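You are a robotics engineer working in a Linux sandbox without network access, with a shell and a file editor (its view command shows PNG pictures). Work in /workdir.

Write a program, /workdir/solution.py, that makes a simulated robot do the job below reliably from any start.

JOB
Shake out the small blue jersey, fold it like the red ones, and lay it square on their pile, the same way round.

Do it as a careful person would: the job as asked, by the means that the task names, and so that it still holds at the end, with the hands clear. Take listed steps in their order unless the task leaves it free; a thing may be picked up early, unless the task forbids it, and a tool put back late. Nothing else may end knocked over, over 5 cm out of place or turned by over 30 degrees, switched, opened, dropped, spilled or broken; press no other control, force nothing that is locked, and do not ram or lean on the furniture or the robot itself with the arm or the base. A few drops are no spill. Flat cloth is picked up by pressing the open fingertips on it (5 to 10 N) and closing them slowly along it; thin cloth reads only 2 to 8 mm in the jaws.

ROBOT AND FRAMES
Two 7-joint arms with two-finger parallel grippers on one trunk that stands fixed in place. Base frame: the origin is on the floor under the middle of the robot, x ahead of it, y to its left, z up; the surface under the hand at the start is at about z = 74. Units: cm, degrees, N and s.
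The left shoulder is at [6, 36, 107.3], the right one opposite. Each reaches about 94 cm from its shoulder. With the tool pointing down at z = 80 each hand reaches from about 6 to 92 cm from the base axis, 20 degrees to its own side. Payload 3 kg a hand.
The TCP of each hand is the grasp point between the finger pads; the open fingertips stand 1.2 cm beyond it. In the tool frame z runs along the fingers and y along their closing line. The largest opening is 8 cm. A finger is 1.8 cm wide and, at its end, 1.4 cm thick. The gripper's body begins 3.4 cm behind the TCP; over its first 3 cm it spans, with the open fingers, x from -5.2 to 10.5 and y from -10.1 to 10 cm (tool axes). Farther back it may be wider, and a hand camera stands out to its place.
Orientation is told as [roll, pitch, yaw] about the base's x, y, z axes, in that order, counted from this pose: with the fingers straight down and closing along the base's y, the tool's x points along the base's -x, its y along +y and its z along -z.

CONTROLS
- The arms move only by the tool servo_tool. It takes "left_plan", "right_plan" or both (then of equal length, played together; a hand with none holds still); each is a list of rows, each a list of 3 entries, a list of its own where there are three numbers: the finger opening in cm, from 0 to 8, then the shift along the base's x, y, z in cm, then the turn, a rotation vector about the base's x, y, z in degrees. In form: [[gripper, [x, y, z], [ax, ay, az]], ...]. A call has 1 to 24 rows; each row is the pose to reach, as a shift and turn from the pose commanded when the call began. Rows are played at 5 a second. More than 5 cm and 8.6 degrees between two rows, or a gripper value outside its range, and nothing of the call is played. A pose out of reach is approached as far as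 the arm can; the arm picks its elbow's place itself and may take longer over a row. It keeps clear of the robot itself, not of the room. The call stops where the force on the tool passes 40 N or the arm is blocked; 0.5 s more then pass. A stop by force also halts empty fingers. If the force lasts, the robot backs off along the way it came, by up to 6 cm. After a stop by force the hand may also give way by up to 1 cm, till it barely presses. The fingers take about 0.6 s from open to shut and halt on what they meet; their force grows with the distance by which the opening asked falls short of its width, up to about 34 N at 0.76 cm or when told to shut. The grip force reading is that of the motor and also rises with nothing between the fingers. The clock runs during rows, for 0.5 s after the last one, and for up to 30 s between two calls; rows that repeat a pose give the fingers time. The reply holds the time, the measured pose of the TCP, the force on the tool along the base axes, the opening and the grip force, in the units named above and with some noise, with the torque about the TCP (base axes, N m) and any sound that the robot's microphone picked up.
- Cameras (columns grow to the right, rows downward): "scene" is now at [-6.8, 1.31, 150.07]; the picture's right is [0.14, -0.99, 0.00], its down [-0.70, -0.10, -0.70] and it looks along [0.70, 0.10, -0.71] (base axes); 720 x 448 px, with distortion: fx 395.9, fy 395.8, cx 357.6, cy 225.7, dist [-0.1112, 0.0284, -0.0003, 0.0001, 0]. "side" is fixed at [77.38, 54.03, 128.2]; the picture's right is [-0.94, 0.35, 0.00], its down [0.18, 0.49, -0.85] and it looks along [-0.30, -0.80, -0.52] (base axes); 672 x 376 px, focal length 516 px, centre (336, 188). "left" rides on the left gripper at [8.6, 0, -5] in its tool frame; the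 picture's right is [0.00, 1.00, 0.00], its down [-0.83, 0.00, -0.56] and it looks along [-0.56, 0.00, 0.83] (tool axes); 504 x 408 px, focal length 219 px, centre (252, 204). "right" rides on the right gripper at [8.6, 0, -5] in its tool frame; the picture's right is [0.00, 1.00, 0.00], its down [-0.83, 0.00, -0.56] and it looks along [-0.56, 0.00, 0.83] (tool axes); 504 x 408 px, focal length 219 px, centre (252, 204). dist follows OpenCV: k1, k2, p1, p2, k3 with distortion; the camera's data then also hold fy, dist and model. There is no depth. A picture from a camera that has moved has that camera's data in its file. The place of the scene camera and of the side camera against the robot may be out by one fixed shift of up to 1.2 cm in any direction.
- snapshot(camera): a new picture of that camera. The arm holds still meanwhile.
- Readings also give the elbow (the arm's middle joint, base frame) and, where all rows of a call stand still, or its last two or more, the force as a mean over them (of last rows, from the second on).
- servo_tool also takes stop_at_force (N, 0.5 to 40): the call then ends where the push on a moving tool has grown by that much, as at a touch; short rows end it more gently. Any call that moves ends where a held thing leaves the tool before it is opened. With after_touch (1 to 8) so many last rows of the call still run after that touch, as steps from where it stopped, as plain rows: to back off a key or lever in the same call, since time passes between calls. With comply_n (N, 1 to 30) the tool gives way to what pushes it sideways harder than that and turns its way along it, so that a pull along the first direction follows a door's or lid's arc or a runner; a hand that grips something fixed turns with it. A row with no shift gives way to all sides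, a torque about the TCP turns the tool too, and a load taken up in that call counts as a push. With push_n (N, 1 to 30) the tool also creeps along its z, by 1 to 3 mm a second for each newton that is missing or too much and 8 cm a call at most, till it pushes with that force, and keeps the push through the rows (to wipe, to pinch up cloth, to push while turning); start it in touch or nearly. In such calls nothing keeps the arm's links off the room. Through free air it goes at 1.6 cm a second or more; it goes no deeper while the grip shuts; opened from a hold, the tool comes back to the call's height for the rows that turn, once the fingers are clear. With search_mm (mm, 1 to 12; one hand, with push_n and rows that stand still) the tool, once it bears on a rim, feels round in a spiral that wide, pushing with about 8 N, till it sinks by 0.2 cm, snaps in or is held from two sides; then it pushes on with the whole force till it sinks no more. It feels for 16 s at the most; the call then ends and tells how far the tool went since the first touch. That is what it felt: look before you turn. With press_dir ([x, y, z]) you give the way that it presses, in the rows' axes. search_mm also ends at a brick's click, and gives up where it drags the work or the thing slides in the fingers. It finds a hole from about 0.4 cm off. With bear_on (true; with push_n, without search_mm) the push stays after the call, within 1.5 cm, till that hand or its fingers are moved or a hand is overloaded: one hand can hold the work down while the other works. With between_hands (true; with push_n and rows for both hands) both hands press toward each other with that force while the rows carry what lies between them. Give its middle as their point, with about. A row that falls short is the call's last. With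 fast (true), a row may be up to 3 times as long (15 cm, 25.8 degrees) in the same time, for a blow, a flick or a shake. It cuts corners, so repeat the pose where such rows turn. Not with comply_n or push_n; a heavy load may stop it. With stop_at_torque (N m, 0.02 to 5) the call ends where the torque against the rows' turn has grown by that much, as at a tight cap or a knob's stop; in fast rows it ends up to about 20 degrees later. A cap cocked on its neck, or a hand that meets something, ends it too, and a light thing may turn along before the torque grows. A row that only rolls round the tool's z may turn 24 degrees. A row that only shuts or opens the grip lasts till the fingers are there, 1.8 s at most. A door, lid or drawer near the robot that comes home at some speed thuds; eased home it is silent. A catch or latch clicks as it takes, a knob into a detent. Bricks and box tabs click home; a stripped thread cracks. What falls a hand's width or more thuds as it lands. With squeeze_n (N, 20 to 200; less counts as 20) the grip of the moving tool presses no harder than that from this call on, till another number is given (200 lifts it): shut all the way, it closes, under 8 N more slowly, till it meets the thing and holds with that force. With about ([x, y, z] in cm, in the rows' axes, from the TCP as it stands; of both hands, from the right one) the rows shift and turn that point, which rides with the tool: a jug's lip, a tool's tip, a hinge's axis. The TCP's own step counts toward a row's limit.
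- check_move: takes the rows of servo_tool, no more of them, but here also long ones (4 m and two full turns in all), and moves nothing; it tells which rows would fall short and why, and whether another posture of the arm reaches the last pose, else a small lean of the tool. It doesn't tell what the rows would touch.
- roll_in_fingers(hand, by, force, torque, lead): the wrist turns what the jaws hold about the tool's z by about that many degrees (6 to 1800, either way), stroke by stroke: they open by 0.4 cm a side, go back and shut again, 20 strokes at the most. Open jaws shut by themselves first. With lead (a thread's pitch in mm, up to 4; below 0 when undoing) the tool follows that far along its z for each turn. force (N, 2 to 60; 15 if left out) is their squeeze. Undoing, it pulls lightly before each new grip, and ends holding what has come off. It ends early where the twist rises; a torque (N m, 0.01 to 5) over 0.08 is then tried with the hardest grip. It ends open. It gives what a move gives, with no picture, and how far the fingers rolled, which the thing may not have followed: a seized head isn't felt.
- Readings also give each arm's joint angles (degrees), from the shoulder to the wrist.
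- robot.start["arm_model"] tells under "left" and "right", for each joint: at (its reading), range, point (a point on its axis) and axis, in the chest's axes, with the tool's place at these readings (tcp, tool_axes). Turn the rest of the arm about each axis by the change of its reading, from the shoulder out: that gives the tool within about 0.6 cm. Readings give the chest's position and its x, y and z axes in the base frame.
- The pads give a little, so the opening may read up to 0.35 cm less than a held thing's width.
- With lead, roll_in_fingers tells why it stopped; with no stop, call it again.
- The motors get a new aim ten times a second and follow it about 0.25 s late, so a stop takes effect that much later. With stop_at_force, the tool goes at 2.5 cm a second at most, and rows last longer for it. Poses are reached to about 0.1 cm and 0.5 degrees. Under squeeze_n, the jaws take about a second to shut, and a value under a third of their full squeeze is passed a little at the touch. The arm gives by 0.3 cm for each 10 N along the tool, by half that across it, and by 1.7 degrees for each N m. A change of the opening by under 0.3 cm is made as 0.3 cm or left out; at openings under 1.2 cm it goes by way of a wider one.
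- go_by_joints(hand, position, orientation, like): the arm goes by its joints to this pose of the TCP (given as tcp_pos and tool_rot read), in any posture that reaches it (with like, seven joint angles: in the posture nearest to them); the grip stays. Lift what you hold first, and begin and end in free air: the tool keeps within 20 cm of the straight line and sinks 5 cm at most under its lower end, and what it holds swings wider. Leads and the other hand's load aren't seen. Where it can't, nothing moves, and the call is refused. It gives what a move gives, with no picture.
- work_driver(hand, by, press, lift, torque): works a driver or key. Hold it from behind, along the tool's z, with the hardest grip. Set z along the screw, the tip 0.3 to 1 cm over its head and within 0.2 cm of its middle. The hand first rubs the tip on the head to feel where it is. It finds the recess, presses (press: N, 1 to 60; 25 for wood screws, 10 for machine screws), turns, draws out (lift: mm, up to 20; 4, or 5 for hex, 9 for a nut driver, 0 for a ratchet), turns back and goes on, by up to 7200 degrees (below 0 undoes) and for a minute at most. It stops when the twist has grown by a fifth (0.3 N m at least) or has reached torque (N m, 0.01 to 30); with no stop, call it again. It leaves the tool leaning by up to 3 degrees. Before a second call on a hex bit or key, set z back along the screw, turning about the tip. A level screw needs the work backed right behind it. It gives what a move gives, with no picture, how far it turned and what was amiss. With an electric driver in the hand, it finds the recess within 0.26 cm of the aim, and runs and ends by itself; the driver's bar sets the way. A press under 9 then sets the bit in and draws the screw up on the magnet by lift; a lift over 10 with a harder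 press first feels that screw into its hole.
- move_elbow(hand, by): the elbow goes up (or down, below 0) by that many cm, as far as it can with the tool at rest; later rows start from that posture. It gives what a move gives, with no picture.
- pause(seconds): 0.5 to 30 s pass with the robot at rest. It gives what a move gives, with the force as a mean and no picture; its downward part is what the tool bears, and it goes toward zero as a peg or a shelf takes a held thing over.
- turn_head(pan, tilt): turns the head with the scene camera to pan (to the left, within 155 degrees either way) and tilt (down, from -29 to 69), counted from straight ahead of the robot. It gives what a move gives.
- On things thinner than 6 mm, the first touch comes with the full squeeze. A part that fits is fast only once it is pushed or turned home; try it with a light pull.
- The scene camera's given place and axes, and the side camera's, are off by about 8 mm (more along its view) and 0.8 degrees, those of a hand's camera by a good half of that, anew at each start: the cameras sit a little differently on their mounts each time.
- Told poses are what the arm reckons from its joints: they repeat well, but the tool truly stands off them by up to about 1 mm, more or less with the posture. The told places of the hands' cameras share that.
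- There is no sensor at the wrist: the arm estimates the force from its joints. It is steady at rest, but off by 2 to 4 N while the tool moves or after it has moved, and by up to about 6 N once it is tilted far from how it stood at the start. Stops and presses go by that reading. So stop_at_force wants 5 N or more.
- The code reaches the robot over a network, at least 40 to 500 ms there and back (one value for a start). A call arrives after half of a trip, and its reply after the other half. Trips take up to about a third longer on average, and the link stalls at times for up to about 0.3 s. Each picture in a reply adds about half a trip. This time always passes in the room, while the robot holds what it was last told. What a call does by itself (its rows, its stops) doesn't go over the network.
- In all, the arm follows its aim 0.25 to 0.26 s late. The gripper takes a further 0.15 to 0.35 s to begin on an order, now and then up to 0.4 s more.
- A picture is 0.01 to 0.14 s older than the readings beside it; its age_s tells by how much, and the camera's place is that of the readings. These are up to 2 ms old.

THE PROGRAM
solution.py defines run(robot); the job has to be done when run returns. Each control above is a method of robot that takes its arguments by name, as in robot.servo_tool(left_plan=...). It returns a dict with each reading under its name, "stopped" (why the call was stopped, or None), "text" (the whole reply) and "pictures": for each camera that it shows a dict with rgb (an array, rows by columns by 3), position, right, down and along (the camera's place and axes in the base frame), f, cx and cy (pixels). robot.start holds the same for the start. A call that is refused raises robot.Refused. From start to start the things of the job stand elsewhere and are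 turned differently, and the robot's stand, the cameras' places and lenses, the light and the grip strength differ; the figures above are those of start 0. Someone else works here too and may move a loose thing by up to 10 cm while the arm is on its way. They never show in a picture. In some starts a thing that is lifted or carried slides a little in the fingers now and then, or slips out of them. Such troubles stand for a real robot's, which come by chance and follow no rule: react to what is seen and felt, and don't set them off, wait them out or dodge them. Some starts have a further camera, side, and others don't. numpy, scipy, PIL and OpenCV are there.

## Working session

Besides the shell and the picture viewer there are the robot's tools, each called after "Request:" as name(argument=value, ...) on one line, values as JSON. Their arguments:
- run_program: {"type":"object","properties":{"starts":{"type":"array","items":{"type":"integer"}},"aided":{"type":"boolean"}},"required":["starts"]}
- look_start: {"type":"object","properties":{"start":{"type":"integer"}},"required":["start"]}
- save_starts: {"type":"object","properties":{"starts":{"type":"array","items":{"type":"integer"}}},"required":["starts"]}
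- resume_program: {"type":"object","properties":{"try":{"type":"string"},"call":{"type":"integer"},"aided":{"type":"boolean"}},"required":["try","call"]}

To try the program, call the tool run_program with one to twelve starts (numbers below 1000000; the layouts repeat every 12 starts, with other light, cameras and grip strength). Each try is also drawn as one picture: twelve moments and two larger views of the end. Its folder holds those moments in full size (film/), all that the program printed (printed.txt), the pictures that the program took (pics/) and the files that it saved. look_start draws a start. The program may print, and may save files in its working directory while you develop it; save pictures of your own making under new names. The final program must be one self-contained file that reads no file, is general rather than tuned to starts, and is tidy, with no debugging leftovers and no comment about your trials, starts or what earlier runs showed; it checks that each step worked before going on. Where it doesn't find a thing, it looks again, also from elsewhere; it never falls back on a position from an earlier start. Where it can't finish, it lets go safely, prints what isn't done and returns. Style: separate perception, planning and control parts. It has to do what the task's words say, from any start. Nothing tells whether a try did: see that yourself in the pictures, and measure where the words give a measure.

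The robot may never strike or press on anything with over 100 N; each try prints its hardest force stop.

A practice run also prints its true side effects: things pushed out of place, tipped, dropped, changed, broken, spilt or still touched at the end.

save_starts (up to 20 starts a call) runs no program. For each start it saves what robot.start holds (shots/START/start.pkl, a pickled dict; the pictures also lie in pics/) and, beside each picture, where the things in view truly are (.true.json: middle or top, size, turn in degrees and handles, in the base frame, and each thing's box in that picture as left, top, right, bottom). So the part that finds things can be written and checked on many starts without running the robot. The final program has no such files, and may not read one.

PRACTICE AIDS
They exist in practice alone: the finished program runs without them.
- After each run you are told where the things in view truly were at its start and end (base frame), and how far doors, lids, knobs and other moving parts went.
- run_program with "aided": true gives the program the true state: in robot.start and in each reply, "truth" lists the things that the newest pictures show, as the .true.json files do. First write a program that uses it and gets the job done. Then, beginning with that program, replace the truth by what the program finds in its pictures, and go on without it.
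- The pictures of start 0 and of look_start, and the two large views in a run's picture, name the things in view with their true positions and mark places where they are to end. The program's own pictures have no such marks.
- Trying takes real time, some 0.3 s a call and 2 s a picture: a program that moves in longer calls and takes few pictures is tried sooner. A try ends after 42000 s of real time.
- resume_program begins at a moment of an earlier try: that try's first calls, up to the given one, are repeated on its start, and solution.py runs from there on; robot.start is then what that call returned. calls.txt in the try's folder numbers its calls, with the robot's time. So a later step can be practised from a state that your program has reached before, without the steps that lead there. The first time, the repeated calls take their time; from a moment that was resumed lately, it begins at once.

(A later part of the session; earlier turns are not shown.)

```bash
cd /workdir; cat src/50_job.py; cat dev/e8.py dev/h.py dev/mk2.sh
```

```text
P = dict(hem_yaw=90, hem_w=3.0, hem_in=1.8, shake=1, cuff="along", back=(26, 1), corner="v", corner_v=5.0,
         col_u=1.8, col_v=6.3, col_w=3.0, comb=0, col_end=1.5, tr_in=1.5, tr_w=4.0, tr_h=8.0)


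class Job:
    """The steps of the job, each with its own look and check."""

    def __init__(self, robot):
        self.robot = robot
        self.arms = Arms(robot)
        self.middle = 0.0                      # the y at which the jersey is worked on
        self.near = self.pile = self.pile_top = self.home = None
        self.body = self.scene_shift = None

    # ---- looking

    def look(self, xy, height, z=TABLE_Z + 0.4, hand="right"):
        """A top view from that hand's camera, so high above a place on the table."""
        paths = {hand: [self.arms.over(hand, xy, TABLE_Z + height)]}
        if self.arms.grip[OTHER[hand]] > 0:
            paths[OTHER[hand]] = [park(OTHER[hand], self.middle)]
        self.arms.travel(paths)
        return TopView(self.arms.snapshot(hand), z, xy)

    def search(self, colour, name):
        """Roughly where the thing of that colour lies, by the head's camera."""
        for pan in (None, -25, 25, 0):
            if pan is not None:
                self.arms.travel({hand: [to(z=self.arms.place(hand)[2] + 3)] for hand in HANDS})
                self.arms.reading = self.robot.turn_head(pan=pan, tilt=45)
            view = TopView(self.arms.snapshot("scene"), TABLE_Z + 2, (68, 0), (38, 75))
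            mask = view.garment(colour, 80)
            if mask is not None:
                return view.xy[mask].mean(axis=0)
        raise Setback(f"the {name} is not to be seen")

    def see(self, colour, name, xy, height, z=TABLE_Z + 0.4):
        """The top view and mask of a garment about that place; if it is not there, it is sought."""
        for _ in range(3):
            view = self.look(xy, height, z)
            mask = view.garment(colour)
            if mask is None:
                self.arms.travel({hand: [park(hand, self.middle)] for hand in HANDS})
                xy = self.search(colour, name)
            elif np.all(view.seen[ndimage.binary_dilation(mask)]):
                return view, mask
            else:
                xy, height = view.xy[mask].mean(axis=0), min(height + 6, 48)
        raise Setback(f"the {name} is not to be seen whole")

    def see_jersey(self, xy, height, z=TABLE_Z + 0.4):
        return self.see(is_blue, "blue jersey", xy, height, z)

    def see_pile(self, xy):
        view, mask = self.see(is_red, "pile", xy, 34, self.pile_top - 1.4)
        self.pile = Box.around(view.xy[mask])
        return self.pile

    def survey(self):
        self.arms.travel({hand: [park(hand, 2.0)] for hand in HANDS})
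        self.arms.reading = self.robot.turn_head(pan=0, tilt=45)
        heap, pile = self.search(is_blue, "blue jersey"), self.search(is_red, "pile")
        view, mask = self.see(is_red, "pile", pile, 34, TABLE_Z + 4)
        pile = view.xy[mask].mean(axis=0)
        self.arms.travel({"right": [to(pile, TABLE_Z + 12, 120, UPRIGHT)]})
        self.pile_top = self.arms.touch_down("right")
        self.arms.move({"right": [to(z=self.pile_top + 8)]})
        self.see_pile(pile)
        self.middle = max(0.0, self.pile.centre[1] + 44.5)
        self.near = max(38.0, find_table_edge(self.look((52, heap[1]), 45, TABLE_Z), heap[1]) + 5)
        print('survey', self.pile, self.pile_top, self.middle, self.near)
        return heap

    # ---- shaking out

    def trail(self, hand):
        """Hangs the jersey from that hand with its lowest end trailing; gives that end and the length."""
        side, other = SIDE[hand], OTHER[hand]
        last = self.middle + (40 if hand == "left" else -28)
        for height in (54, 40, 27):
            self.arms.carry({hand: [to(z=max(self.arms.place(hand)[2], TABLE_Z + 22)),
                                    to((52, last - side * 40), TABLE_Z + height + 10, -90 * side, UPRIGHT),
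                                    to((52, last), TABLE_Z + height, lean=UPRIGHT)]})
            view = self.look((54, last - side * 28), 34, hand=other)
            mask = view.garment(is_blue, 15)
            if mask is not None:
                points = view.xy[mask]
                end = find_end(points, -side * points[:, 1])
                trailing = side * (last - end.tip[1])
                print('trail', height, trailing, end)
                if trailing > 12:
                    return end, height + trailing
            self.arms.travel({other: [park(other, self.middle + 8 * SIDE[other])]})
        raise Setback("no end of the jersey trails on the table")

    def take_cuffs(self, heap):
        """Takes the lowest end with the free hand until both hands hold a cuff."""
        view, mask = self.see_jersey(heap, 26)
        hand = "right"
        self.arms.pinch({hand: across_end(hand, find_lobes(view, mask)[0], 1.3)}, TABLE_Z + 2.5)
        for _ in range(4):
            end, length = self.trail(hand)
            self.arms.pinch({OTHER[hand]: across_end(OTHER[hand], end, 2.5)})
            if length > 66:
                return
            self.arms.move({hand: [to(grip=4.0)]})
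            self.arms.travel({hand: [park(hand, self.middle)]})
            hand = OTHER[hand]
        raise Setback("the cuffs were not found")

    def shake_out(self):
        """Stretches the jersey between its cuffs, shakes it and draws it onto the table, hem away."""
        span, near = 33.0, self.near
        self.arms.carry({hand: [to((58, self.middle + SIDE[hand] * span), 120, -90 * SIDE[hand], UPRIGHT)]
                         for hand in HANDS})
        if P['shake']:
            self.arms.carry(both(self.middle, span, [(58, 108), (58, 108), (58, 120), (58, 120)] * 3), step=13, fast=True)
        self.arms.carry(both(self.middle, span, [(near + 34, 108), (near + 32, 104), (near + 6, 80), (near, 77.5)]))
        self.arms.release(HANDS, 4.0)

    def lay_flat(self):
        """Lifts the jersey by its hem corners and lays it out from the collar on."""
        view, mask = self.see_jersey((self.near + 16, self.middle), 44)
        corners = find_hem_corners(view.xy[mask])
        across = corners["left"] - corners["right"]
        print('hem', corners, np.linalg.norm(across))
        if not 19 < np.linalg.norm(across) < 30:
            raise Setback("the hem does not lie straight")
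        down, left = direction(heading(across) - 90), unit(across)
        spots = {hand: Spot(corners[hand] - P['hem_in'] * down - 1.6 * SIDE[hand] * left,
                            heading(down) - P['hem_yaw'] * SIDE[hand], P['hem_w']) for hand in HANDS}
        self.arms.pinch(spots)
        span = np.linalg.norm(spots["left"].xy - spots["right"].xy) / 2
        x = self.near + 5
        paths = both(self.middle, span, [(np.mean([s.xy[0] for s in spots.values()]), 78), (x, 96), (x, 112), (x + 1, 108),
                                         (x + 31, 79), (x + 35, 76.5)])
        for hand in HANDS:
            yaw = -P['hem_yaw'] * SIDE[hand]
            paths[hand][1][3] = yaw
            end = Spot(np.array([x + 36, self.middle + SIDE[hand] * span]), yaw, 0)
            paths[hand].append(to(end.xy, ON_CLOTH, lean=self.arms.level_lean(hand, end)))
        self.arms.carry(paths)
        self.arms.release(HANDS, P['hem_w'])

    # ---- folding

    def fold_sleeves(self):
        """Spreads both sleeves, then folds each over the back together with its side of the body."""
        view, mask = self.see_jersey((self.near + 25, self.middle), 45)
        points = view.xy[mask]
        body = self.body = Body.find(points)
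        scene = TopView(self.arms.snapshot("scene"), TABLE_Z + 0.4, body.at(16, 0))
        shift = points.mean(axis=0) - scene.xy[scene.garment(is_blue)].mean(axis=0)
        cuffs = {hand: body.find_cuff(points, SIDE[hand]) for hand in HANDS}
        print('flat', body, shift, cuffs, 'print', print_area(view, mask), 'area', view.area(mask))
        if None in cuffs.values():
            raise Setback("a sleeve is hidden")
        ahead = heading(body.down)
        if P['cuff'] == "along":
            self.arms.pinch({hand: Spot(cuff.at(2.0), wrap(heading(cuff.inward) + 90, 180.0, ahead + 20 * SIDE[hand]), 3.0)
                             for hand, cuff in cuffs.items()}, TABLE_Z + 1.5)
            rest, over = -32, 25
        else:
            self.arms.pinch({hand: across_end(hand, cuff, 2.5) for hand, cuff in cuffs.items()}, TABLE_Z + 1.5)
            rest, over = -122, -90
        self.arms.carry({hand: [to(z=ON_CLOTH + 3.5),
                                to(body.at(6, SIDE[hand] * 34), ON_CLOTH + 3, ahead + SIDE[hand] * (rest + 40), UPRIGHT),
                                to(body.at(21.4, SIDE[hand] * 32.3), ON_CLOTH + 2, ahead + SIDE[hand] * rest, UPRIGHT)]
                         for hand in HANDS})
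        width = self.pile.size[1] + 0.4
        target = width / 2
        for hand in HANDS:
            side = SIDE[hand]
            reach = 4.0
            self.arms.carry({hand: [to(body.at(21.4, side * 22), ON_CLOTH + 13, lean=UPRIGHT),
                                    to(body.at(21.4, side * 10), ON_CLOTH + 17, ahead + side * (rest + over) / 2, UPRIGHT),
                                    to(body.at(21.4, -side * reach), ON_CLOTH + 5, ahead + side * over, UPRIGHT)]}, step=3.5, turn=8.4)
            for _ in range(4):
                scene = TopView(self.arms.snapshot("scene"), TABLE_Z + 1.0, body.at(16, 0))
                edge = side * body.edge(scene.xy[scene.garment(is_blue)] + shift, side, 5, 13)
                print('fold', hand, reach, edge, target)
                if edge < target + 0.35 or reach >= 14:
                    break
                reach = min(14, reach + 1.5 * (edge - target))
                self.arms.carry({hand: [to(body.at(21.4, -side * reach), ON_CLOTH + 4)]}, step=2)
            target = width - edge
            u, v = P['back']
            self.arms.carry({hand: [to(body.at((21.4 + u) / 2, -side * (reach + v) / 2), ON_CLOTH + 5),
                                    to(body.at(u, -side * v), ON_CLOTH + 1.5)]}, step=3)
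            self.arms.release([hand], 3.5)
            if hand == "left":
                self.arms.travel({hand: [park(hand, self.middle)]})

    def fold_hem_corners(self):
        view, mask = self.see_jersey(self.body.at(20, 0), 36, TABLE_Z + 0.8)
        points = view.xy[mask]
        body = self.body = self.body.remeasured(points)
        corners = find_hem_corners(points, body.down)
        middle = sum(body.edge(points, side, 5, 15) for side in (1, -1)) / 2
        print('strip', body, middle, [[round(body.edge(points, s, u, u + 3), 1) for u in range(1, 35, 4)] for s in (1, -1)], [body.local(c) for c in corners.values()])
        ahead = heading(body.down)
        turn = dict(v=180, d=45, u=90)[P['corner']]
        for hand in HANDS:
            side = SIDE[hand]
            u, v = body.local(corners[hand])
            u, v = u - 2.0, v - side * 1.5
            if hand == "left":
                self.arms.travel({"right": [park("right", self.middle)]})
            self.arms.pinch({hand: Spot(body.at(u, v), ahead - side * turn, 3.0)}, TABLE_Z + 1.5)
            end = middle + side * P['corner_v']
            self.arms.carry({hand: [to(body.at(u, v - side * 2), ON_CLOTH + 3), to(body.at(u, end + side), ON_CLOTH + 2.5),
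                                    to(body.at(u, end), ON_CLOTH + 0.9)]}, step=2.5)
            self.arms.move({hand: [to(grip=2.5), to(body.at(u, end - side * 1.5), ON_CLOTH + 1.5), to(z=ON_CLOTH + 8)]})
            if hand == "left":
                self.arms.travel({hand: [park(hand, self.middle)]})

    def fold_in_half(self):
        """Carries the collar over onto the hem, which turns the front up."""
        view, mask = self.see_jersey(self.body.at(20, 0), 36, TABLE_Z + 0.8)
        points = view.xy[mask]
        body = self.body = self.body.remeasured(points)
        middle = sum(body.edge(points, side, 5, 15) for side in (1, -1)) / 2
        print('strip2', body, middle, [[round(body.edge(points, s, u, u + 3), 1) for u in range(1, 35, 4)] for s in (1, -1)])
        v = {hand: middle + SIDE[hand] * P['col_v'] for hand in HANDS}
        spots = {hand: side_by_side(hand, body.at(P['col_u'], v[hand]), body.down, P['col_w']) for hand in HANDS}
        self.arms.pinch(spots, TABLE_Z + 2.0)
        end = body.length - P['col_u'] + 1.8 - P['col_end']
        radius = (end - P['col_u']) / 2
        arc = [(P['col_u'] + radius * (1 - np.cos(a)), 1.8 * a / np.pi + 0.85 * radius * np.sin(a)) for a in np.radians([30, 60, 90, 120, 150, 180])]
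        self.arms.carry({hand: [to(body.at(u, v[hand]), ON_CLOTH + h, lean=spots[hand].lean) for u, h in arc] for hand in HANDS}, step=3.5)
        self.arms.move({hand: [to(grip=2.5), to(body.at(end + 4, v[hand]), ON_CLOTH + (0.7 if P['comb'] else 2.2)), to(z=ON_CLOTH + 9)] for hand in HANDS}, step=2.5)

    def see_packet(self, xy, z=TABLE_Z + 1.2):
        view, mask = self.see_jersey(xy, 32, z)
        packet = Box.around(view.xy[mask])
        print('packet', packet, 'fill', view.area(mask) / packet.size.prod(), 'print', print_area(view, mask))
        return packet

    # ---- stacking

    def push_pile(self, hand, axis, goal, laden=False):
        """Pushes the pile along one of its axes until it is level with `goal`."""
        axis = self.home.axes[axis]
        distance = (goal - self.pile.centre) @ axis
        way = axis * np.sign(distance)
        near, push, away, distance = plan_push(hand, self.pile, way, abs(distance), laden, self.arms.reaches)
        self.arms.travel({hand: near, OTHER[hand]: [park(OTHER[hand], 0.0)]})
        self.arms.move({hand: push}, step=3.0)
        self.arms.move({hand: away})
        self.pile = Box(self.pile.centre + distance * way, self.pile.size, self.home.yaw)

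    def fetch_pile(self, packet):
        """Brings the pile to where both hands reach it, just before the folded jersey."""
        self.home = self.see_pile(self.pile.centre)
        dock = packet.at(-packet.size[0] / 2 - 4 - self.pile.size[0] / 2, 0)
        self.push_pile("right", 0, dock)
        self.see_pile(self.pile.centre)
        self.push_pile("right", 1, dock)
        self.see_pile(self.pile.centre)
        print('dock', dock, self.pile)

    def draw_onto_pile(self, packet):
        """Draws the folded jersey up onto the pile, fold first."""
        pile, half = self.pile, packet.size[0] / 2
        spots = {hand: side_by_side(hand, packet.at(P['tr_in'] - half, SIDE[hand] * 6.3), packet.axes[0], P['tr_w']) for hand in HANDS}
        self.arms.pinch(spots, TABLE_Z + 4.0)
        top = self.pile_top + FINGER
        paths = {}
        for hand in HANDS:
            end = pile.at(P['tr_in'] - half, SIDE[hand] * 6.3)
            way = unit(end - spots[hand].xy)
            paths[hand] = [to(spots[hand].xy + way, ON_CLOTH + 4), to(spots[hand].xy + 4 * way, ON_CLOTH + P['tr_h']),
                           to(end - 3 * way, top + 3, pile.yaw - 90 * SIDE[hand]), to(end, top + 0.8)]
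        self.arms.carry(paths, step=2.5)
        self.arms.release(HANDS, P['tr_w'])

    def return_pile(self):
        self.push_pile("left", 1, self.home.centre, laden=True)
        self.push_pile("right", 0, self.home.centre, laden=True)

    def do(self):
        heap = self.survey()
        self.take_cuffs(heap)
        self.shake_out()
        self.lay_flat()
        self.fold_sleeves()
        self.fold_hem_corners()
        self.fold_in_half()
        packet = self.see_packet(self.body.at(0.75 * self.body.length, 0))
        self.fetch_pile(packet)
        self.draw_onto_pile(self.see_packet(packet.centre))
        self.see_packet(self.pile.centre, self.pile_top + 1.2)
        self.return_pile()
        self.see_packet(self.pile.centre, self.pile_top + 1.2)
        self.arms.travel({hand: [park(hand, 0.0)] for hand in HANDS})
def run(robot):
    k=min(STARTS,key=lambda i:abs(STARTS[i]-robot.start['left_tcp_pos'][0])); robot=Spy(robot); robot.joints=True
    try: go(robot,k)
    except Exception:
        import traceback; print(traceback.format_exc())
def go(robot,k):
    j=Job(robot); heap=j.survey(); a=j.arms
    j.home=j.see_pile(j.pile.centre)
    dock=np.array([j.near+11,heap[1]-27])
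    j.push_pile('right',0,dock); print('pile',j.see_pile(j.pile.centre),dock)
    if dock[1]>j.pile.centre[1]+5: j.push_pile('right',1,dock); print('pile',j.see_pile(j.pile.centre),dock)
    j.push_pile('left',1,j.home.centre,True); a.snapshot('side'); a.snapshot('scene')
    j.push_pile('right',0,j.home.centre,True); a.snapshot('side'); print('pile',j.see_pile(j.pile.centre),j.home)

# ---- development harness
import builtins, time, pickle
LOG=open('log.txt','a',buffering=1)
T0=time.time()
def print(*a): builtins.print(*a,file=LOG)
np.set_printoptions(precision=1,suppress=True,linewidth=200)
STARTS={0: 51.24, 1: 64.18, 2: 62.05, 3: 51.58, 4: 59.93, 5: 64.02, 6: 53.8, 7: 57.42, 8: 61.03, 9: 61.41, 10: 50.05, 11: 59.89}
class Spy:
    def __init__(s,r): s.r=r; s.start=r.start; s.Refused=r.Refused; s.n=0; s.truth=r.start.get('truth'); s.t=0; s.joints=False
    def __getattr__(s,name):
        f=getattr(s.r,name)
        def call(**k):
            s.n+=1; l=f(**k)
            if 'truth' in l and l.get('pictures'): s.truth=l['truth']
            if 'time' in l: s.t=l['time']
            if name=='servo_tool':
                hs=[h for h in HANDS if h+'_plan' in k]
                print(f"  #{s.n} t={s.t:.1f} r={time.time()-T0:.0f} n={len(k[hs[0]+'_plan'])}",*[f"{h[0].upper()} {np.array(l[h+'_tcp_pos'])} {np.round(l[h+'_tool_rot'])} F{np.array(l[h+'_contact_force'])} w{l[h+'_gripper_width']} g{l[h+'_gripper_force']}"+(f" J{np.round(l[h+'_joint angles'])} E{np.round(l[h+'_elbow'])}" if s.joints else '') for h in hs],(l['stopped'] or '')[:150])
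            elif name=='snapshot':
                print(f"  #{s.n} snap {k['camera']}")
                for th in l.get('truth') or []:
                    if 'jersey' in th['name']: print('      ',th['name'][-11:],{a:b for a,b in th.items() if a not in ('name','box','size')})
            else: print(f"  #{s.n} {name} {k}")
            return l
        return call
#!/bin/bash
# builds solution.py from src/ plus the harness and an experiment
cd /workdir; cat src/[0-9]*.py dev/h.py "$@" > solution.py; python3 -m py_compile solution.py
```

```bash
cd /workdir; for s in 0 1 2; do echo "== $s"; cut -c1-330 runs/010_start$s/log.txt | tail -32; done
```

```text
== 0
  #26 t=47.3 r=101 n=9 L [ 48.8 -13.5  83.8] [  0. -30. -90.] F[-0.4 -0.8 -0.1] w8.0 g0.0 J[ 38.  33.  13. 114.  52.  17. -91.] E[ 24.  20. 129.] R [ 52. -30. 106.] [-0.  0. 90.] F[-0.2 -0.2 -0.5] w8.0 g0.1 J[ 15. -14.  -7. 136.  -2.  58. -81.] E[  7. -37. 140.] 
  #27 t=49.9 r=107 n=9 L [ 48.8 -29.5  76.8] [  0. -30. -90.] F[-0.1  0.6  0.5] w8.0 g0.1 J[ 55.  59.   3.  80.  42.  21. -71.] E[ 24.  10. 117.] 
  #28 t=52.1 r=111 n=5 L [ 48.8 -27.   92. ] [  0. -30. -90.] F[-0.2 -1.6  0.2] w8.0 g0.1 J[ 56.  38.  -2.  92.  39.  29. -66.] E[ 21.  14. 127.] 
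  #29 snap side
       blue jersey {'centre': [69.5, 1.0, 76.2], 'corners': [[79.5, -5.3, 74.4], [71.0, 12.8, 74.2], [61.1, 5.5, 74.6], [70.1, -8.2, 76.6]], 'top_z': 80.3, 'own_corners': [[63.6, -0.8, 74.2], [62.0, 4.6, 74.2], [71.2, 4.2, 75.4], [76.9, 1.1, 75.7]], 'lies_open': 0.2, 'neck': [68.2, 13.1, 74.2]}
        red jersey {'centre': [48.3, -39.9, 77.8], 'yaw': -90.0, 'tilt': 0, 'foot_top_z': [76.6, 79.1]}
        red jersey {'centre': [48.5, -39.7, 75.3], 'yaw': -91.0, 'tilt': 0, 'foot_top_z': [73.9, 76.7]}
  #30 snap scene
       blue jersey {'centre': [69.5, 1.0, 76.2], 'corners': [[79.5, -5.3, 74.4], [71.0, 12.8, 74.2], [61.1, 5.5, 74.6], [70.1, -8.2, 76.6]], 'top_z': 80.3, 'own_corners': [[63.6, -0.8, 74.2], [62.0, 4.6, 74.2], [71.2, 4.2, 75.4], [76.9, 1.1, 75.7]], 'lies_open': 0.2, 'neck': [68.2, 13.1, 74.2]}
        red jersey {'centre': [48.3, -39.9, 77.8], 'yaw': -90.0, 'tilt': 0, 'foot_top_z': [76.6, 79.1]}
        red jersey {'centre': [48.5, -39.7, 75.3], 'yaw': -91.0, 'tilt': 0, 'foot_top_z': [73.9, 76.7]}
  #31 t=56.5 r=122 n=10 L [ 51.6  28.1 104.2] [ -0.  -4. -90.] F[ 1.2 -1.5  0. ] w8.0 g0.0 J[ 36. -14. -26. 138.  -3.  55. -78.] E[  8.  39. 140.] R [ 39.2 -38.8  94.3] [ -7. -24.  16.] F[-0.1  0.   0.7] w8.0 g0.1 J[-53. -62.  69. 174.  90.  49. -75.] E[ -4. -10. 125.] 
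Traceback (most recent call last):
  File "solution.py", line 825, in run
    try: go(robot,k)
         ~~^^^^^^^^^
  File "solution.py", line 835, in go
    j.push_pile('right',0,j.home.centre,True); a.snapshot('side'); print('pile',j.see_pile(j.pile.centre),j.home)
    ~~~~~~~~~~~^^^^^^^^^^^^^^^^^^^^^^^^^^^^^^
  File "solution.py", line 748, in push_pile
    self.arms.travel({hand: near, OTHER[hand]: [park(OTHER[hand], 0.0)]})
    ~~~~~~~~~~~~~~~~^^^^^^^^^^^^^^^^^^^^^^^^^^^^^^^^^^^^^^^^^^^^^^^^^^^^^
  File "solution.py", line 432, in travel
    self.move(paths, step=9.0, turn=20.0, hold=1, fast=True)
    ~~~~~~~~~^^^^^^^^^^^^^^^^^^^^^^^^^^^^^^^^^^^^^^^^^^^^^^^
  File "solution.py", line 428, in move
    return self.play(rows + rows[-1:] * hold, **options)
           ~~~~~~~~~^^^^^^^^^^^^^^^^^^^^^^^^^^^^^^^^^^^^
  File "solution.py", line 448, in play
    raise Setback(f"the {hand} hand fell short of {np.round(pose[:3])}")
<run_path>.Setback: the right hand fell short of [ 37. -40.  84.]

== 1
  #15 snap right
       blue jersey {'centre': [63.2, 9.1, 76.2], 'corners': [[69.4, -0.9, 74.4], [68.9, 19.7, 74.2], [57.5, 16.8, 74.6], [59.7, 0.5, 76.6]], 'top_z': 80.3, 'own_corners': [[57.1, 10.0, 74.2], [58.0, 15.6, 74.2], [66.1, 11.2, 75.4], [69.9, 5.9, 75.7]], 'lies_open': 0.2, 'neck': [67.2, 20.6, 74.2]}
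        red jersey {'centre': [62.5, -35.6, 77.8], 'yaw': -89.0, 'tilt': 0, 'foot_top_z': [76.6, 79.1]}
        red jersey {'centre': [62.0, -36.0, 75.3], 'yaw': -91.0, 'tilt': 0, 'foot_top_z': [73.9, 76.7]}
  #16 t=20.7 r=50 n=5 L [ 52.  36. 106.] [  0.   0. -90.] F[0.  0.  0.1] w8.0 g0.1 J[  3. -14.  -3. 136.  -1.  58. -89.] E[  6.  36. 140.] R [ 74.1 -35.6  83.8] [  -0.   -0. -179.] F[ 0.3  0.5 -0.3] w8.0 g0.0 J[  12.   41.  -14.   95.   13.   45. -188.] E[ 33. -32. 126.] 
  #17 t=23.1 r=56 n=9 R [ 59.5 -35.9  76.8] [  -0.    0. -179.] F[ 1.9 -0.2 -0.1] w8.0 g0.2 J[  14.   31.  -12.  128.   17.   22. -193.] E[ 29. -32. 130.] 
  #18 t=24.7 r=59 n=5 R [ 62. -36.  92.] [  -0.   -0. -179.] F[ 1.   1.4 -0.8] w8.0 g0.1 J[  16.   14.  -16.  124.    6.   42. -185.] E[ 22. -34. 136.] 
  #19 t=26.1 r=61 n=4 L [ 52.   44.7 106.1] [  0.   0. -90.] F[-1.   1.1  1.2] w8.0 g0.1 J[ -1. -13.  -9. 135.  -2.  58. -99.] E[  7.  37. 140.] R [ 42.9 -36.  100.4] [   0.   20. -180.] F[0.9 0.2 0.5] w8.0 g0.0 J[  11.  -36.  -15.  170.  -18.   26. -168.] E[ -6. -40. 138.] 
  #20 snap right
       blue jersey {'centre': [63.2, 9.1, 76.2], 'corners': [[69.4, -0.9, 74.4], [68.9, 19.7, 74.2], [57.5, 16.8, 74.6], [59.7, 0.5, 76.6]], 'top_z': 80.3, 'own_corners': [[57.1, 10.0, 74.2], [58.0, 15.6, 74.2], [66.1, 11.2, 75.4], [69.9, 5.9, 75.7]], 'lies_open': 0.2, 'neck': [67.2, 20.6, 74.2]}
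        red jersey {'centre': [49.4, -35.9, 77.8], 'yaw': -88.0, 'tilt': 0, 'foot_top_z': [76.6, 79.1]}
        red jersey {'centre': [49.5, -36.3, 75.3], 'yaw': -90.0, 'tilt': 0, 'foot_top_z': [73.9, 76.7]}
pile Box(centre=array([ 49.3, -36.2]), size=array([17.7, 17.3]), yaw=0.8551005721092224) [ 49.  -16.6]
  #21 t=30.2 r=69 n=16 L [ 52.   35.9 105.9] [ -0.   0. -90.] F[ 0.2 -0.2 -0.8] w8.0 g0.1 J[  3. -14.  -3. 136.  -1.  58. -89.] E[  6.  36. 140.] R [ 49.4 -47.7  83.8] [  0.   0. -89.] F[-0.2  1.1 -0.2] w8.0 g0.1 J[-34.  11.  17. 147.  -8.  22.  80.] E[ 19. -42. 137.] 
  #22 t=31.6 r=71 n=11 R [ 49.4 -47.7  77.1] [  0.   0. -89.] F[ 0.3  1.2 -0.2] w8.0 g0.0 J[-30.  23.  11. 144. -19.  14.  88.] E[ 24. -45. 133.] stopped in row 5 (right hand): the arm was blocked; the commanded pose is now the measured one
Traceback (most recent call last):
  File "solution.py", line 825, in run
    try: go(robot,k)
         ~~^^^^^^^^^
  File "solution.py", line 833, in go
    if dock[1]>j.pile.centre[1]+5: j.push_pile('right',1,dock); print('pile',j.see_pile(j.pile.centre),dock)
                                   ~~~~~~~~~~~^^^^^^^^^^^^^^^^
  File "solution.py", line 749, in push_pile
    self.arms.move({hand: push}, step=3.0)
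    ~~~~~~~~~~~~~~^^^^^^^^^^^^^^^^^^^^^^^^
  File "solution.py", line 428, in move
    return self.play(rows + rows[-1:] * hold, **options)
           ~~~~~~~~~^^^^^^^^^^^^^^^^^^^^^^^^^^^^^^^^^^^^
  File "solution.py", line 445, in play
    raise Setback(self.reading["stopped"])
<run_path>.Setback: stopped in row 5 (right hand): the arm was blocked; the commanded pose is now the measured one

== 2
        red jersey {'centre': [48.8, -50.3, 77.8], 'yaw': -89.0, 'tilt': 0, 'foot_top_z': [76.6, 79.1]}
        red jersey {'centre': [48.8, -50.6, 75.3], 'yaw': -90.0, 'tilt': 0, 'foot_top_z': [73.9, 76.7]}
pile Box(centre=array([ 48.6, -50.4]), size=array([17. , 16.7]), yaw=0.7848274111747742) [ 49.  -33.6]
  #21 t=37.4 r=83 n=16 L [ 52.   35.9 106.1] [  0.  -0. -90.] F[-2.8 -0.9 -1.3] w8.0 g0.2 J[  9. -14.  -9. 136.  -2.  58. -88.] E[  6.  37. 140.] R [ 48.5 -61.8  83.8] [  0.   0. -90.] F[-1.  -0.8 -1.1] w8.0 g0.1 J[-45.  16.  13. 138.  -8.  26.  64.] E[ 19. -47. 135.] 
  #22 t=40.2 r=92 n=10 R [ 48.6 -43.4  76.8] [ -0.   0. -90.] F[-0.6  0.  -2.3] w8.0 g0.1 J[-20.  22.   7. 148. -14.  11.  90.] E[ 24. -41. 134.] 
  #23 t=42.0 r=95 n=5 R [ 48.5 -46.   92. ] [ -0.   0. -90.] F[-0.8 -0.8 -1.3] w8.0 g0.0 J[-28.  -4.  14. 149.   2.  35.  76.] E[ 12. -37. 139.] 
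  #24 t=45.7 r=102 n=15 L [ 52.  36. 106.] [  0.  -0. -90.] F[-2.7 -0.3 -1.2] w8.0 g0.1 J[  9. -14.  -9. 136.  -2.  58. -88.] E[  6.  37. 140.] R [ 42.2 -33.5 100.4] [   0.   20. -180.] F[-0.2 -0.5 -2. ] w8.0 g0.1 J[  18.  -38.  -18.  170.  -25.   28. -159.] E[ -6. -42. 137.] 
  #25 snap right
       blue jersey {'centre': [64.5, -6.6, 76.2], 'corners': [[71.7, -15.9, 74.4], [69.1, 4.5, 74.2], [58.1, 0.5, 74.6], [61.9, -15.5, 76.6]], 'top_z': 80.3, 'own_corners': [[58.3, -6.2, 74.2], [58.6, -0.7, 74.2], [67.2, -4.2, 75.4], [71.5, -9.1, 75.7]], 'lies_open': 0.2, 'neck': [67.4, 5.2, 74.2]}
        red jersey {'centre': [48.6, -33.5, 77.8], 'yaw': -86.0, 'tilt': 0, 'foot_top_z': [76.6, 79.1]}
        red jersey {'centre': [48.5, -33.4, 75.3], 'yaw': -88.0, 'tilt': 0, 'foot_top_z': [73.9, 76.7]}
pile Box(centre=array([ 48.3, -33.5]), size=array([17. , 16.7]), yaw=3.052879571914673) [ 49.  -33.6]
  #26 t=48.8 r=108 n=9 L [ 48.3 -21.4  83.8] [ -0. -30. -90.] F[-1.6 -0.9 -2.2] w8.0 g0.1 J[ 38.  41.  18. 104.  30.  15. -69.] E[ 26.  18. 126.] R [ 52.  -30.1 105.9] [-0.  0. 90.] F[ 0.   0.3 -1.4] w8.0 g0.1 J[ 12. -14.  -4. 136.  -2.  58. -81.] E[  7. -36. 140.] 
  #27 t=51.5 r=114 n=10 L [ 48.4 -38.4  76.8] [ -0. -30. -90.] F[-0.6  1.  -2. ] w8.0 g0.0 J[ 56.  77.   6.  48.  19.  32. -48.] E[ 24.   8. 107.] 
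  #28 t=53.0 r=119 n=5 L [ 48.3 -35.9  83.7] [  0. -30. -90.] F[-1.7 -1.9 -1.6] w8.0 g0.1 J[ 54.  60.   6.  68.  23.  28. -52.] E[ 24.  10. 116.] 
Traceback (most recent call last):
  File "solution.py", line 825, in run
    try: go(robot,k)
         ~~^^^^^^^^^
  File "solution.py", line 834, in go
    j.push_pile('left',1,j.home.centre,True); a.snapshot('side'); a.snapshot('scene')
    ~~~~~~~~~~~^^^^^^^^^^^^^^^^^^^^^^^^^^^^^
  File "solution.py", line 750, in push_pile
    self.arms.move({hand: away})
    ~~~~~~~~~~~~~~^^^^^^^^^^^^^^
  File "solution.py", line 428, in move
    return self.play(rows + rows[-1:] * hold, **options)
           ~~~~~~~~~^^^^^^^^^^^^^^^^^^^^^^^^^^^^^^^^^^^^
  File "solution.py", line 448, in play
    raise Setback(f"the {hand} hand fell short of {np.round(pose[:3])}")
<run_path>.Setback: the left hand fell short of [ 48. -36.  92.]
```

```bash
cd /workdir; for s in 4 5 6; do echo "== $s"; grep -v "jersey {" runs/010_start$s/log.txt | grep -v "^  File\|^    " | cut -c1-330 | tail -12; done; cat runs/010_start1/printed.txt | tail -20; ls runs/010_start1 runs/010_start1/film; cat runs/010_start1/calls.txt | tail
```

```text
== 4
pile Box(centre=array([ 49.1, -40.4]), size=array([17.4, 17. ]), yaw=0.0) [ 49.4 -31.4]
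  #21 t=34.0 r=75 n=16 L [ 52.  36. 106.] [ -0.  -0. -90.] F[ 0.  -0.3 -0.5] w7.99 g0.0 J[  8. -14.  -8. 136.  -2.  58. -88.] E[  6.  37. 140.] R [ 49.  -51.9  83.8] [ -0.   0. -90.] F[0.6 0.5 1.7] w7.99 g0.0 J[-42.  12.  20. 145. -10.  24.  77.] E[ 19. -44. 137.] 
  #22 t=36.3 r=81 n=8 R [ 49.2 -41.3  76.9] [  0.  -0. -90.] F[-0.5  0.9  1.1] w7.99 g0.0 J[-22.  22.  11. 147. -22.  12. 100.] E[ 25. -42. 134.] 
  #23 t=38.0 r=86 n=5 R [ 49.  -43.8  92. ] [  0.  -0. -90.] F[0.4 0.6 0.7] w7.99 g0.1 J[-33.  -4.  23. 149.   3.  35.  78.] E[ 12. -36. 139.] 
  #24 t=41.9 r=93 n=15 L [ 52.   39.8 106. ] [  0.   0. -90.] F[-1.1  1.2 -0.8] w7.99 g0.0 J[  6. -14. -10. 136.  -3.  58. -92.] E[  6.  38. 140.] R [ 42.8 -31.4 100.4] [   0.   20. -180.] F[1.  1.3 0.4] w7.99 g0.0 J[  16.  -35.  -12.  169.  -19.   27. -159.] E[ -5. -41. 138.] 
  #25 snap right
pile Box(centre=array([ 48.5, -31.3]), size=array([17.3, 16.8]), yaw=2.563763380050659) [ 49.4 -31.4]
  #26 t=44.9 r=100 n=9 L [ 48.5 -19.1  83.8] [  0. -30. -90.] F[ 0.7 -0.2 -1.1] w7.99 g0.0 J[ 35.  39.  19. 108.  34.  14. -74.] E[ 26.  19. 127.] R [ 52. -30. 106.] [ 0.  0. 90.] F[0.5 1.9 0.4] w7.99 g0.1 J[  8. -13.  -0. 135.  -0.  58. -82.] E[  7. -36. 140.] 
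  #27 t=47.1 r=104 n=8 L [ 48.5 -24.5  77. ] [ -0. -30. -90.] F[ 1.8 -0.2 -0.9] w7.99 g0.1 J[ 41.  53.  16.  93.  31.  14. -70.] E[ 27.  14. 120.] stopped in row 8 (left hand): the force on the tool passed its limit at 40 N (the readings are from after the stop); the commanded pose is now the mea
Traceback (most recent call last):
<run_path>.Setback: stopped in row 8 (left hand): the force on the tool passed its limit at 40 N (the readings are from after the stop); the commanded pose is now the measured one

== 5
  #21 t=33.6 r=75 n=16 L [ 52.  36. 106.] [  0.   0. -90.] F[-0.7 -0.9  1.4] w8.0 g0.1 J[  6. -14.  -5. 136.  -2.  58. -89.] E[  6.  37. 140.] R [ 48.6 -62.4  83.8] [ -0.   0. -89.] F[-0.6 -1.3  0.5] w8.0 g0.0 J[-40.  17.   8. 137.  -5.  27.  61.] E[ 20. -46. 135.] 
  #22 t=35.9 r=80 n=8 R [ 48.5 -49.6  76.8] [  0.  -0. -89.] F[-0.7 -2.5  1.7] w8.0 g0.1 J[-23.  23.   4. 145.  -8.  12.  77.] E[ 24. -43. 133.] 
  #23 t=37.6 r=84 n=5 R [ 48.5 -52.2  92.1] [  0.  -0. -89.] F[-0.4  0.   0. ] w8.0 g0.0 J[-30.  -2.   9. 146.   0.  36.  68.] E[ 13. -38. 139.] 
  #24 t=41.4 r=90 n=15 L [ 52.   36.  106.1] [  0.   0. -90.] F[-0.1 -0.4  0.6] w8.0 g0.0 J[  6. -14.  -5. 136.  -2.  58. -89.] E[  6.  37. 140.] R [ 42.  -39.8 100.3] [ -0.  20. 180.] F[-1.8 -0.5  1.8] w8.0 g0.1 J[  11.  -39.  -23.  170.  -23.   28. -171.] E[ -7. -42. 137.] 
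  #25 snap right
pile Box(centre=array([ 47.6, -39.8]), size=array([17.2, 16.8]), yaw=3.416592597961426) [ 49.  -39.8]
  #26 t=44.5 r=97 n=10 L [ 47.4 -27.6  83.8] [ -0. -30. -89.] F[-0.7 -2.2 -0.5] w8.0 g0.0 J[ 41.  48.  18.  93.  18.  17. -55.] E[ 26.  15. 123.] R [ 52.  -30.1 106. ] [ 0. -0. 90.] F[-0.7 -0.9 -0.7] w8.0 g0.1 J[  8. -13.  -1. 135.  -0.  58. -83.] E[  7. -36. 140.] 
  #27 t=46.8 r=103 n=8 L [ 47.7 -38.7  76.8] [ -0. -30. -89.] F[-1.   0.7  0.9] w8.0 g0.0 J[ 54.  76.  11.  49.  12.  30. -44.] E[ 24.   9. 107.] 
  #28 t=48.1 r=106 n=5 L [ 47.6 -36.3  82.9] [  0. -30. -89.] F[-1.5 -2.2  0.5] w8.0 g0.0 J[ 51.  62.  13.  68.  13.  26. -45.] E[ 25.  10. 115.] 
Traceback (most recent call last):
<run_path>.Setback: the left hand fell short of [ 48. -36.  92.]

== 6
  #24 t=39.4 r=85 n=15 L [ 52.   44.4 106.1] [  0.   0. -90.] F[ 1.  -0.3 -0.7] w8.0 g0.0 J[  4. -13. -13. 135.  -4.  58. -97.] E[  7.  38. 140.] R [ 43.  -24.4 100.4] [   0.   20. -180.] F[ 0.1 -0.3 -0.8] w8.0 g0.1 J[  27.  -31.  -11.  165.  -25.   28. -143.] E[ -2. -42. 139.] 
  #25 snap right
pile Box(centre=array([ 48.8, -24.8]), size=array([17.6, 17.2]), yaw=3.878540515899658) [ 49.  -24.5]
  #26 t=42.1 r=91 n=9 L [ 48.6 -12.3  83.8] [  0. -30. -89.] F[2.6 0.1 0. ] w8.0 g0.0 J[ 30.  33.  20. 117.  46.  14. -88.] E[ 25.  22. 130.] R [ 52.  -30.1 106. ] [-0.  0. 90.] F[-1.2 -0.4  0.5] w8.0 g0.0 J[ 17. -14.  -9. 136.  -3.  58. -80.] E[  7. -37. 140.] 
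  #27 t=44.2 r=97 n=8 L [ 48.9 -25.2  76.7] [  0. -30. -89.] F[ 2.   0.9 -0.9] w8.0 g0.0 J[ 48.  54.   9.  90.  41.  16. -75.] E[ 25.  13. 119.] 
  #28 t=46.0 r=101 n=5 L [ 48.8 -22.9  92. ] [  0. -30. -89.] F[ 1.1 -0.3  0. ] w8.0 g0.0 J[ 49.  33.   4. 102.  37.  25. -68.] E[ 21.  17. 129.] 
  #29 snap side
  #30 snap scene
  #31 t=50.0 r=109 n=9 L [ 51.5  27.7 104. ] [  0.  -4. -90.] F[ 1.4  1.1 -0.1] w8.0 g0.1 J[ 28. -14. -18. 138.  -0.  54. -80.] E[  7.  38. 140.] R [ 39.4 -35.4  94.2] [ -7. -24.  16.] F[ 0.6 -0.9  0.1] w8.0 g0.0 J[-47. -63.  71. 174.  90.  48. -68.] E[ -7. -11. 124.] 
Traceback (most recent call last):
<run_path>.Setback: the right hand fell short of [ 37. -36.  84.]

runs/010_start1:
calls.txt
film
film.png
log.txt
pics
printed.txt
solution.py

runs/010_start1/film:
00_0s.png
01_3s.png
02_3s.png
03_4s.png
04_11s.png
05_11s.png
06_17s.png
07_17s.png
08_23s.png
09_30s.png
10_30s.png
11_32s.png
13 16.6 s snapshot
14 18.9 s servo_tool
15 19.0 s snapshot
16 20.7 s servo_tool
17 23.1 s servo_tool
18 24.7 s servo_tool
19 26.1 s servo_tool
20 26.2 s snapshot
21 30.2 s servo_tool
22 31.6 s servo_tool
```

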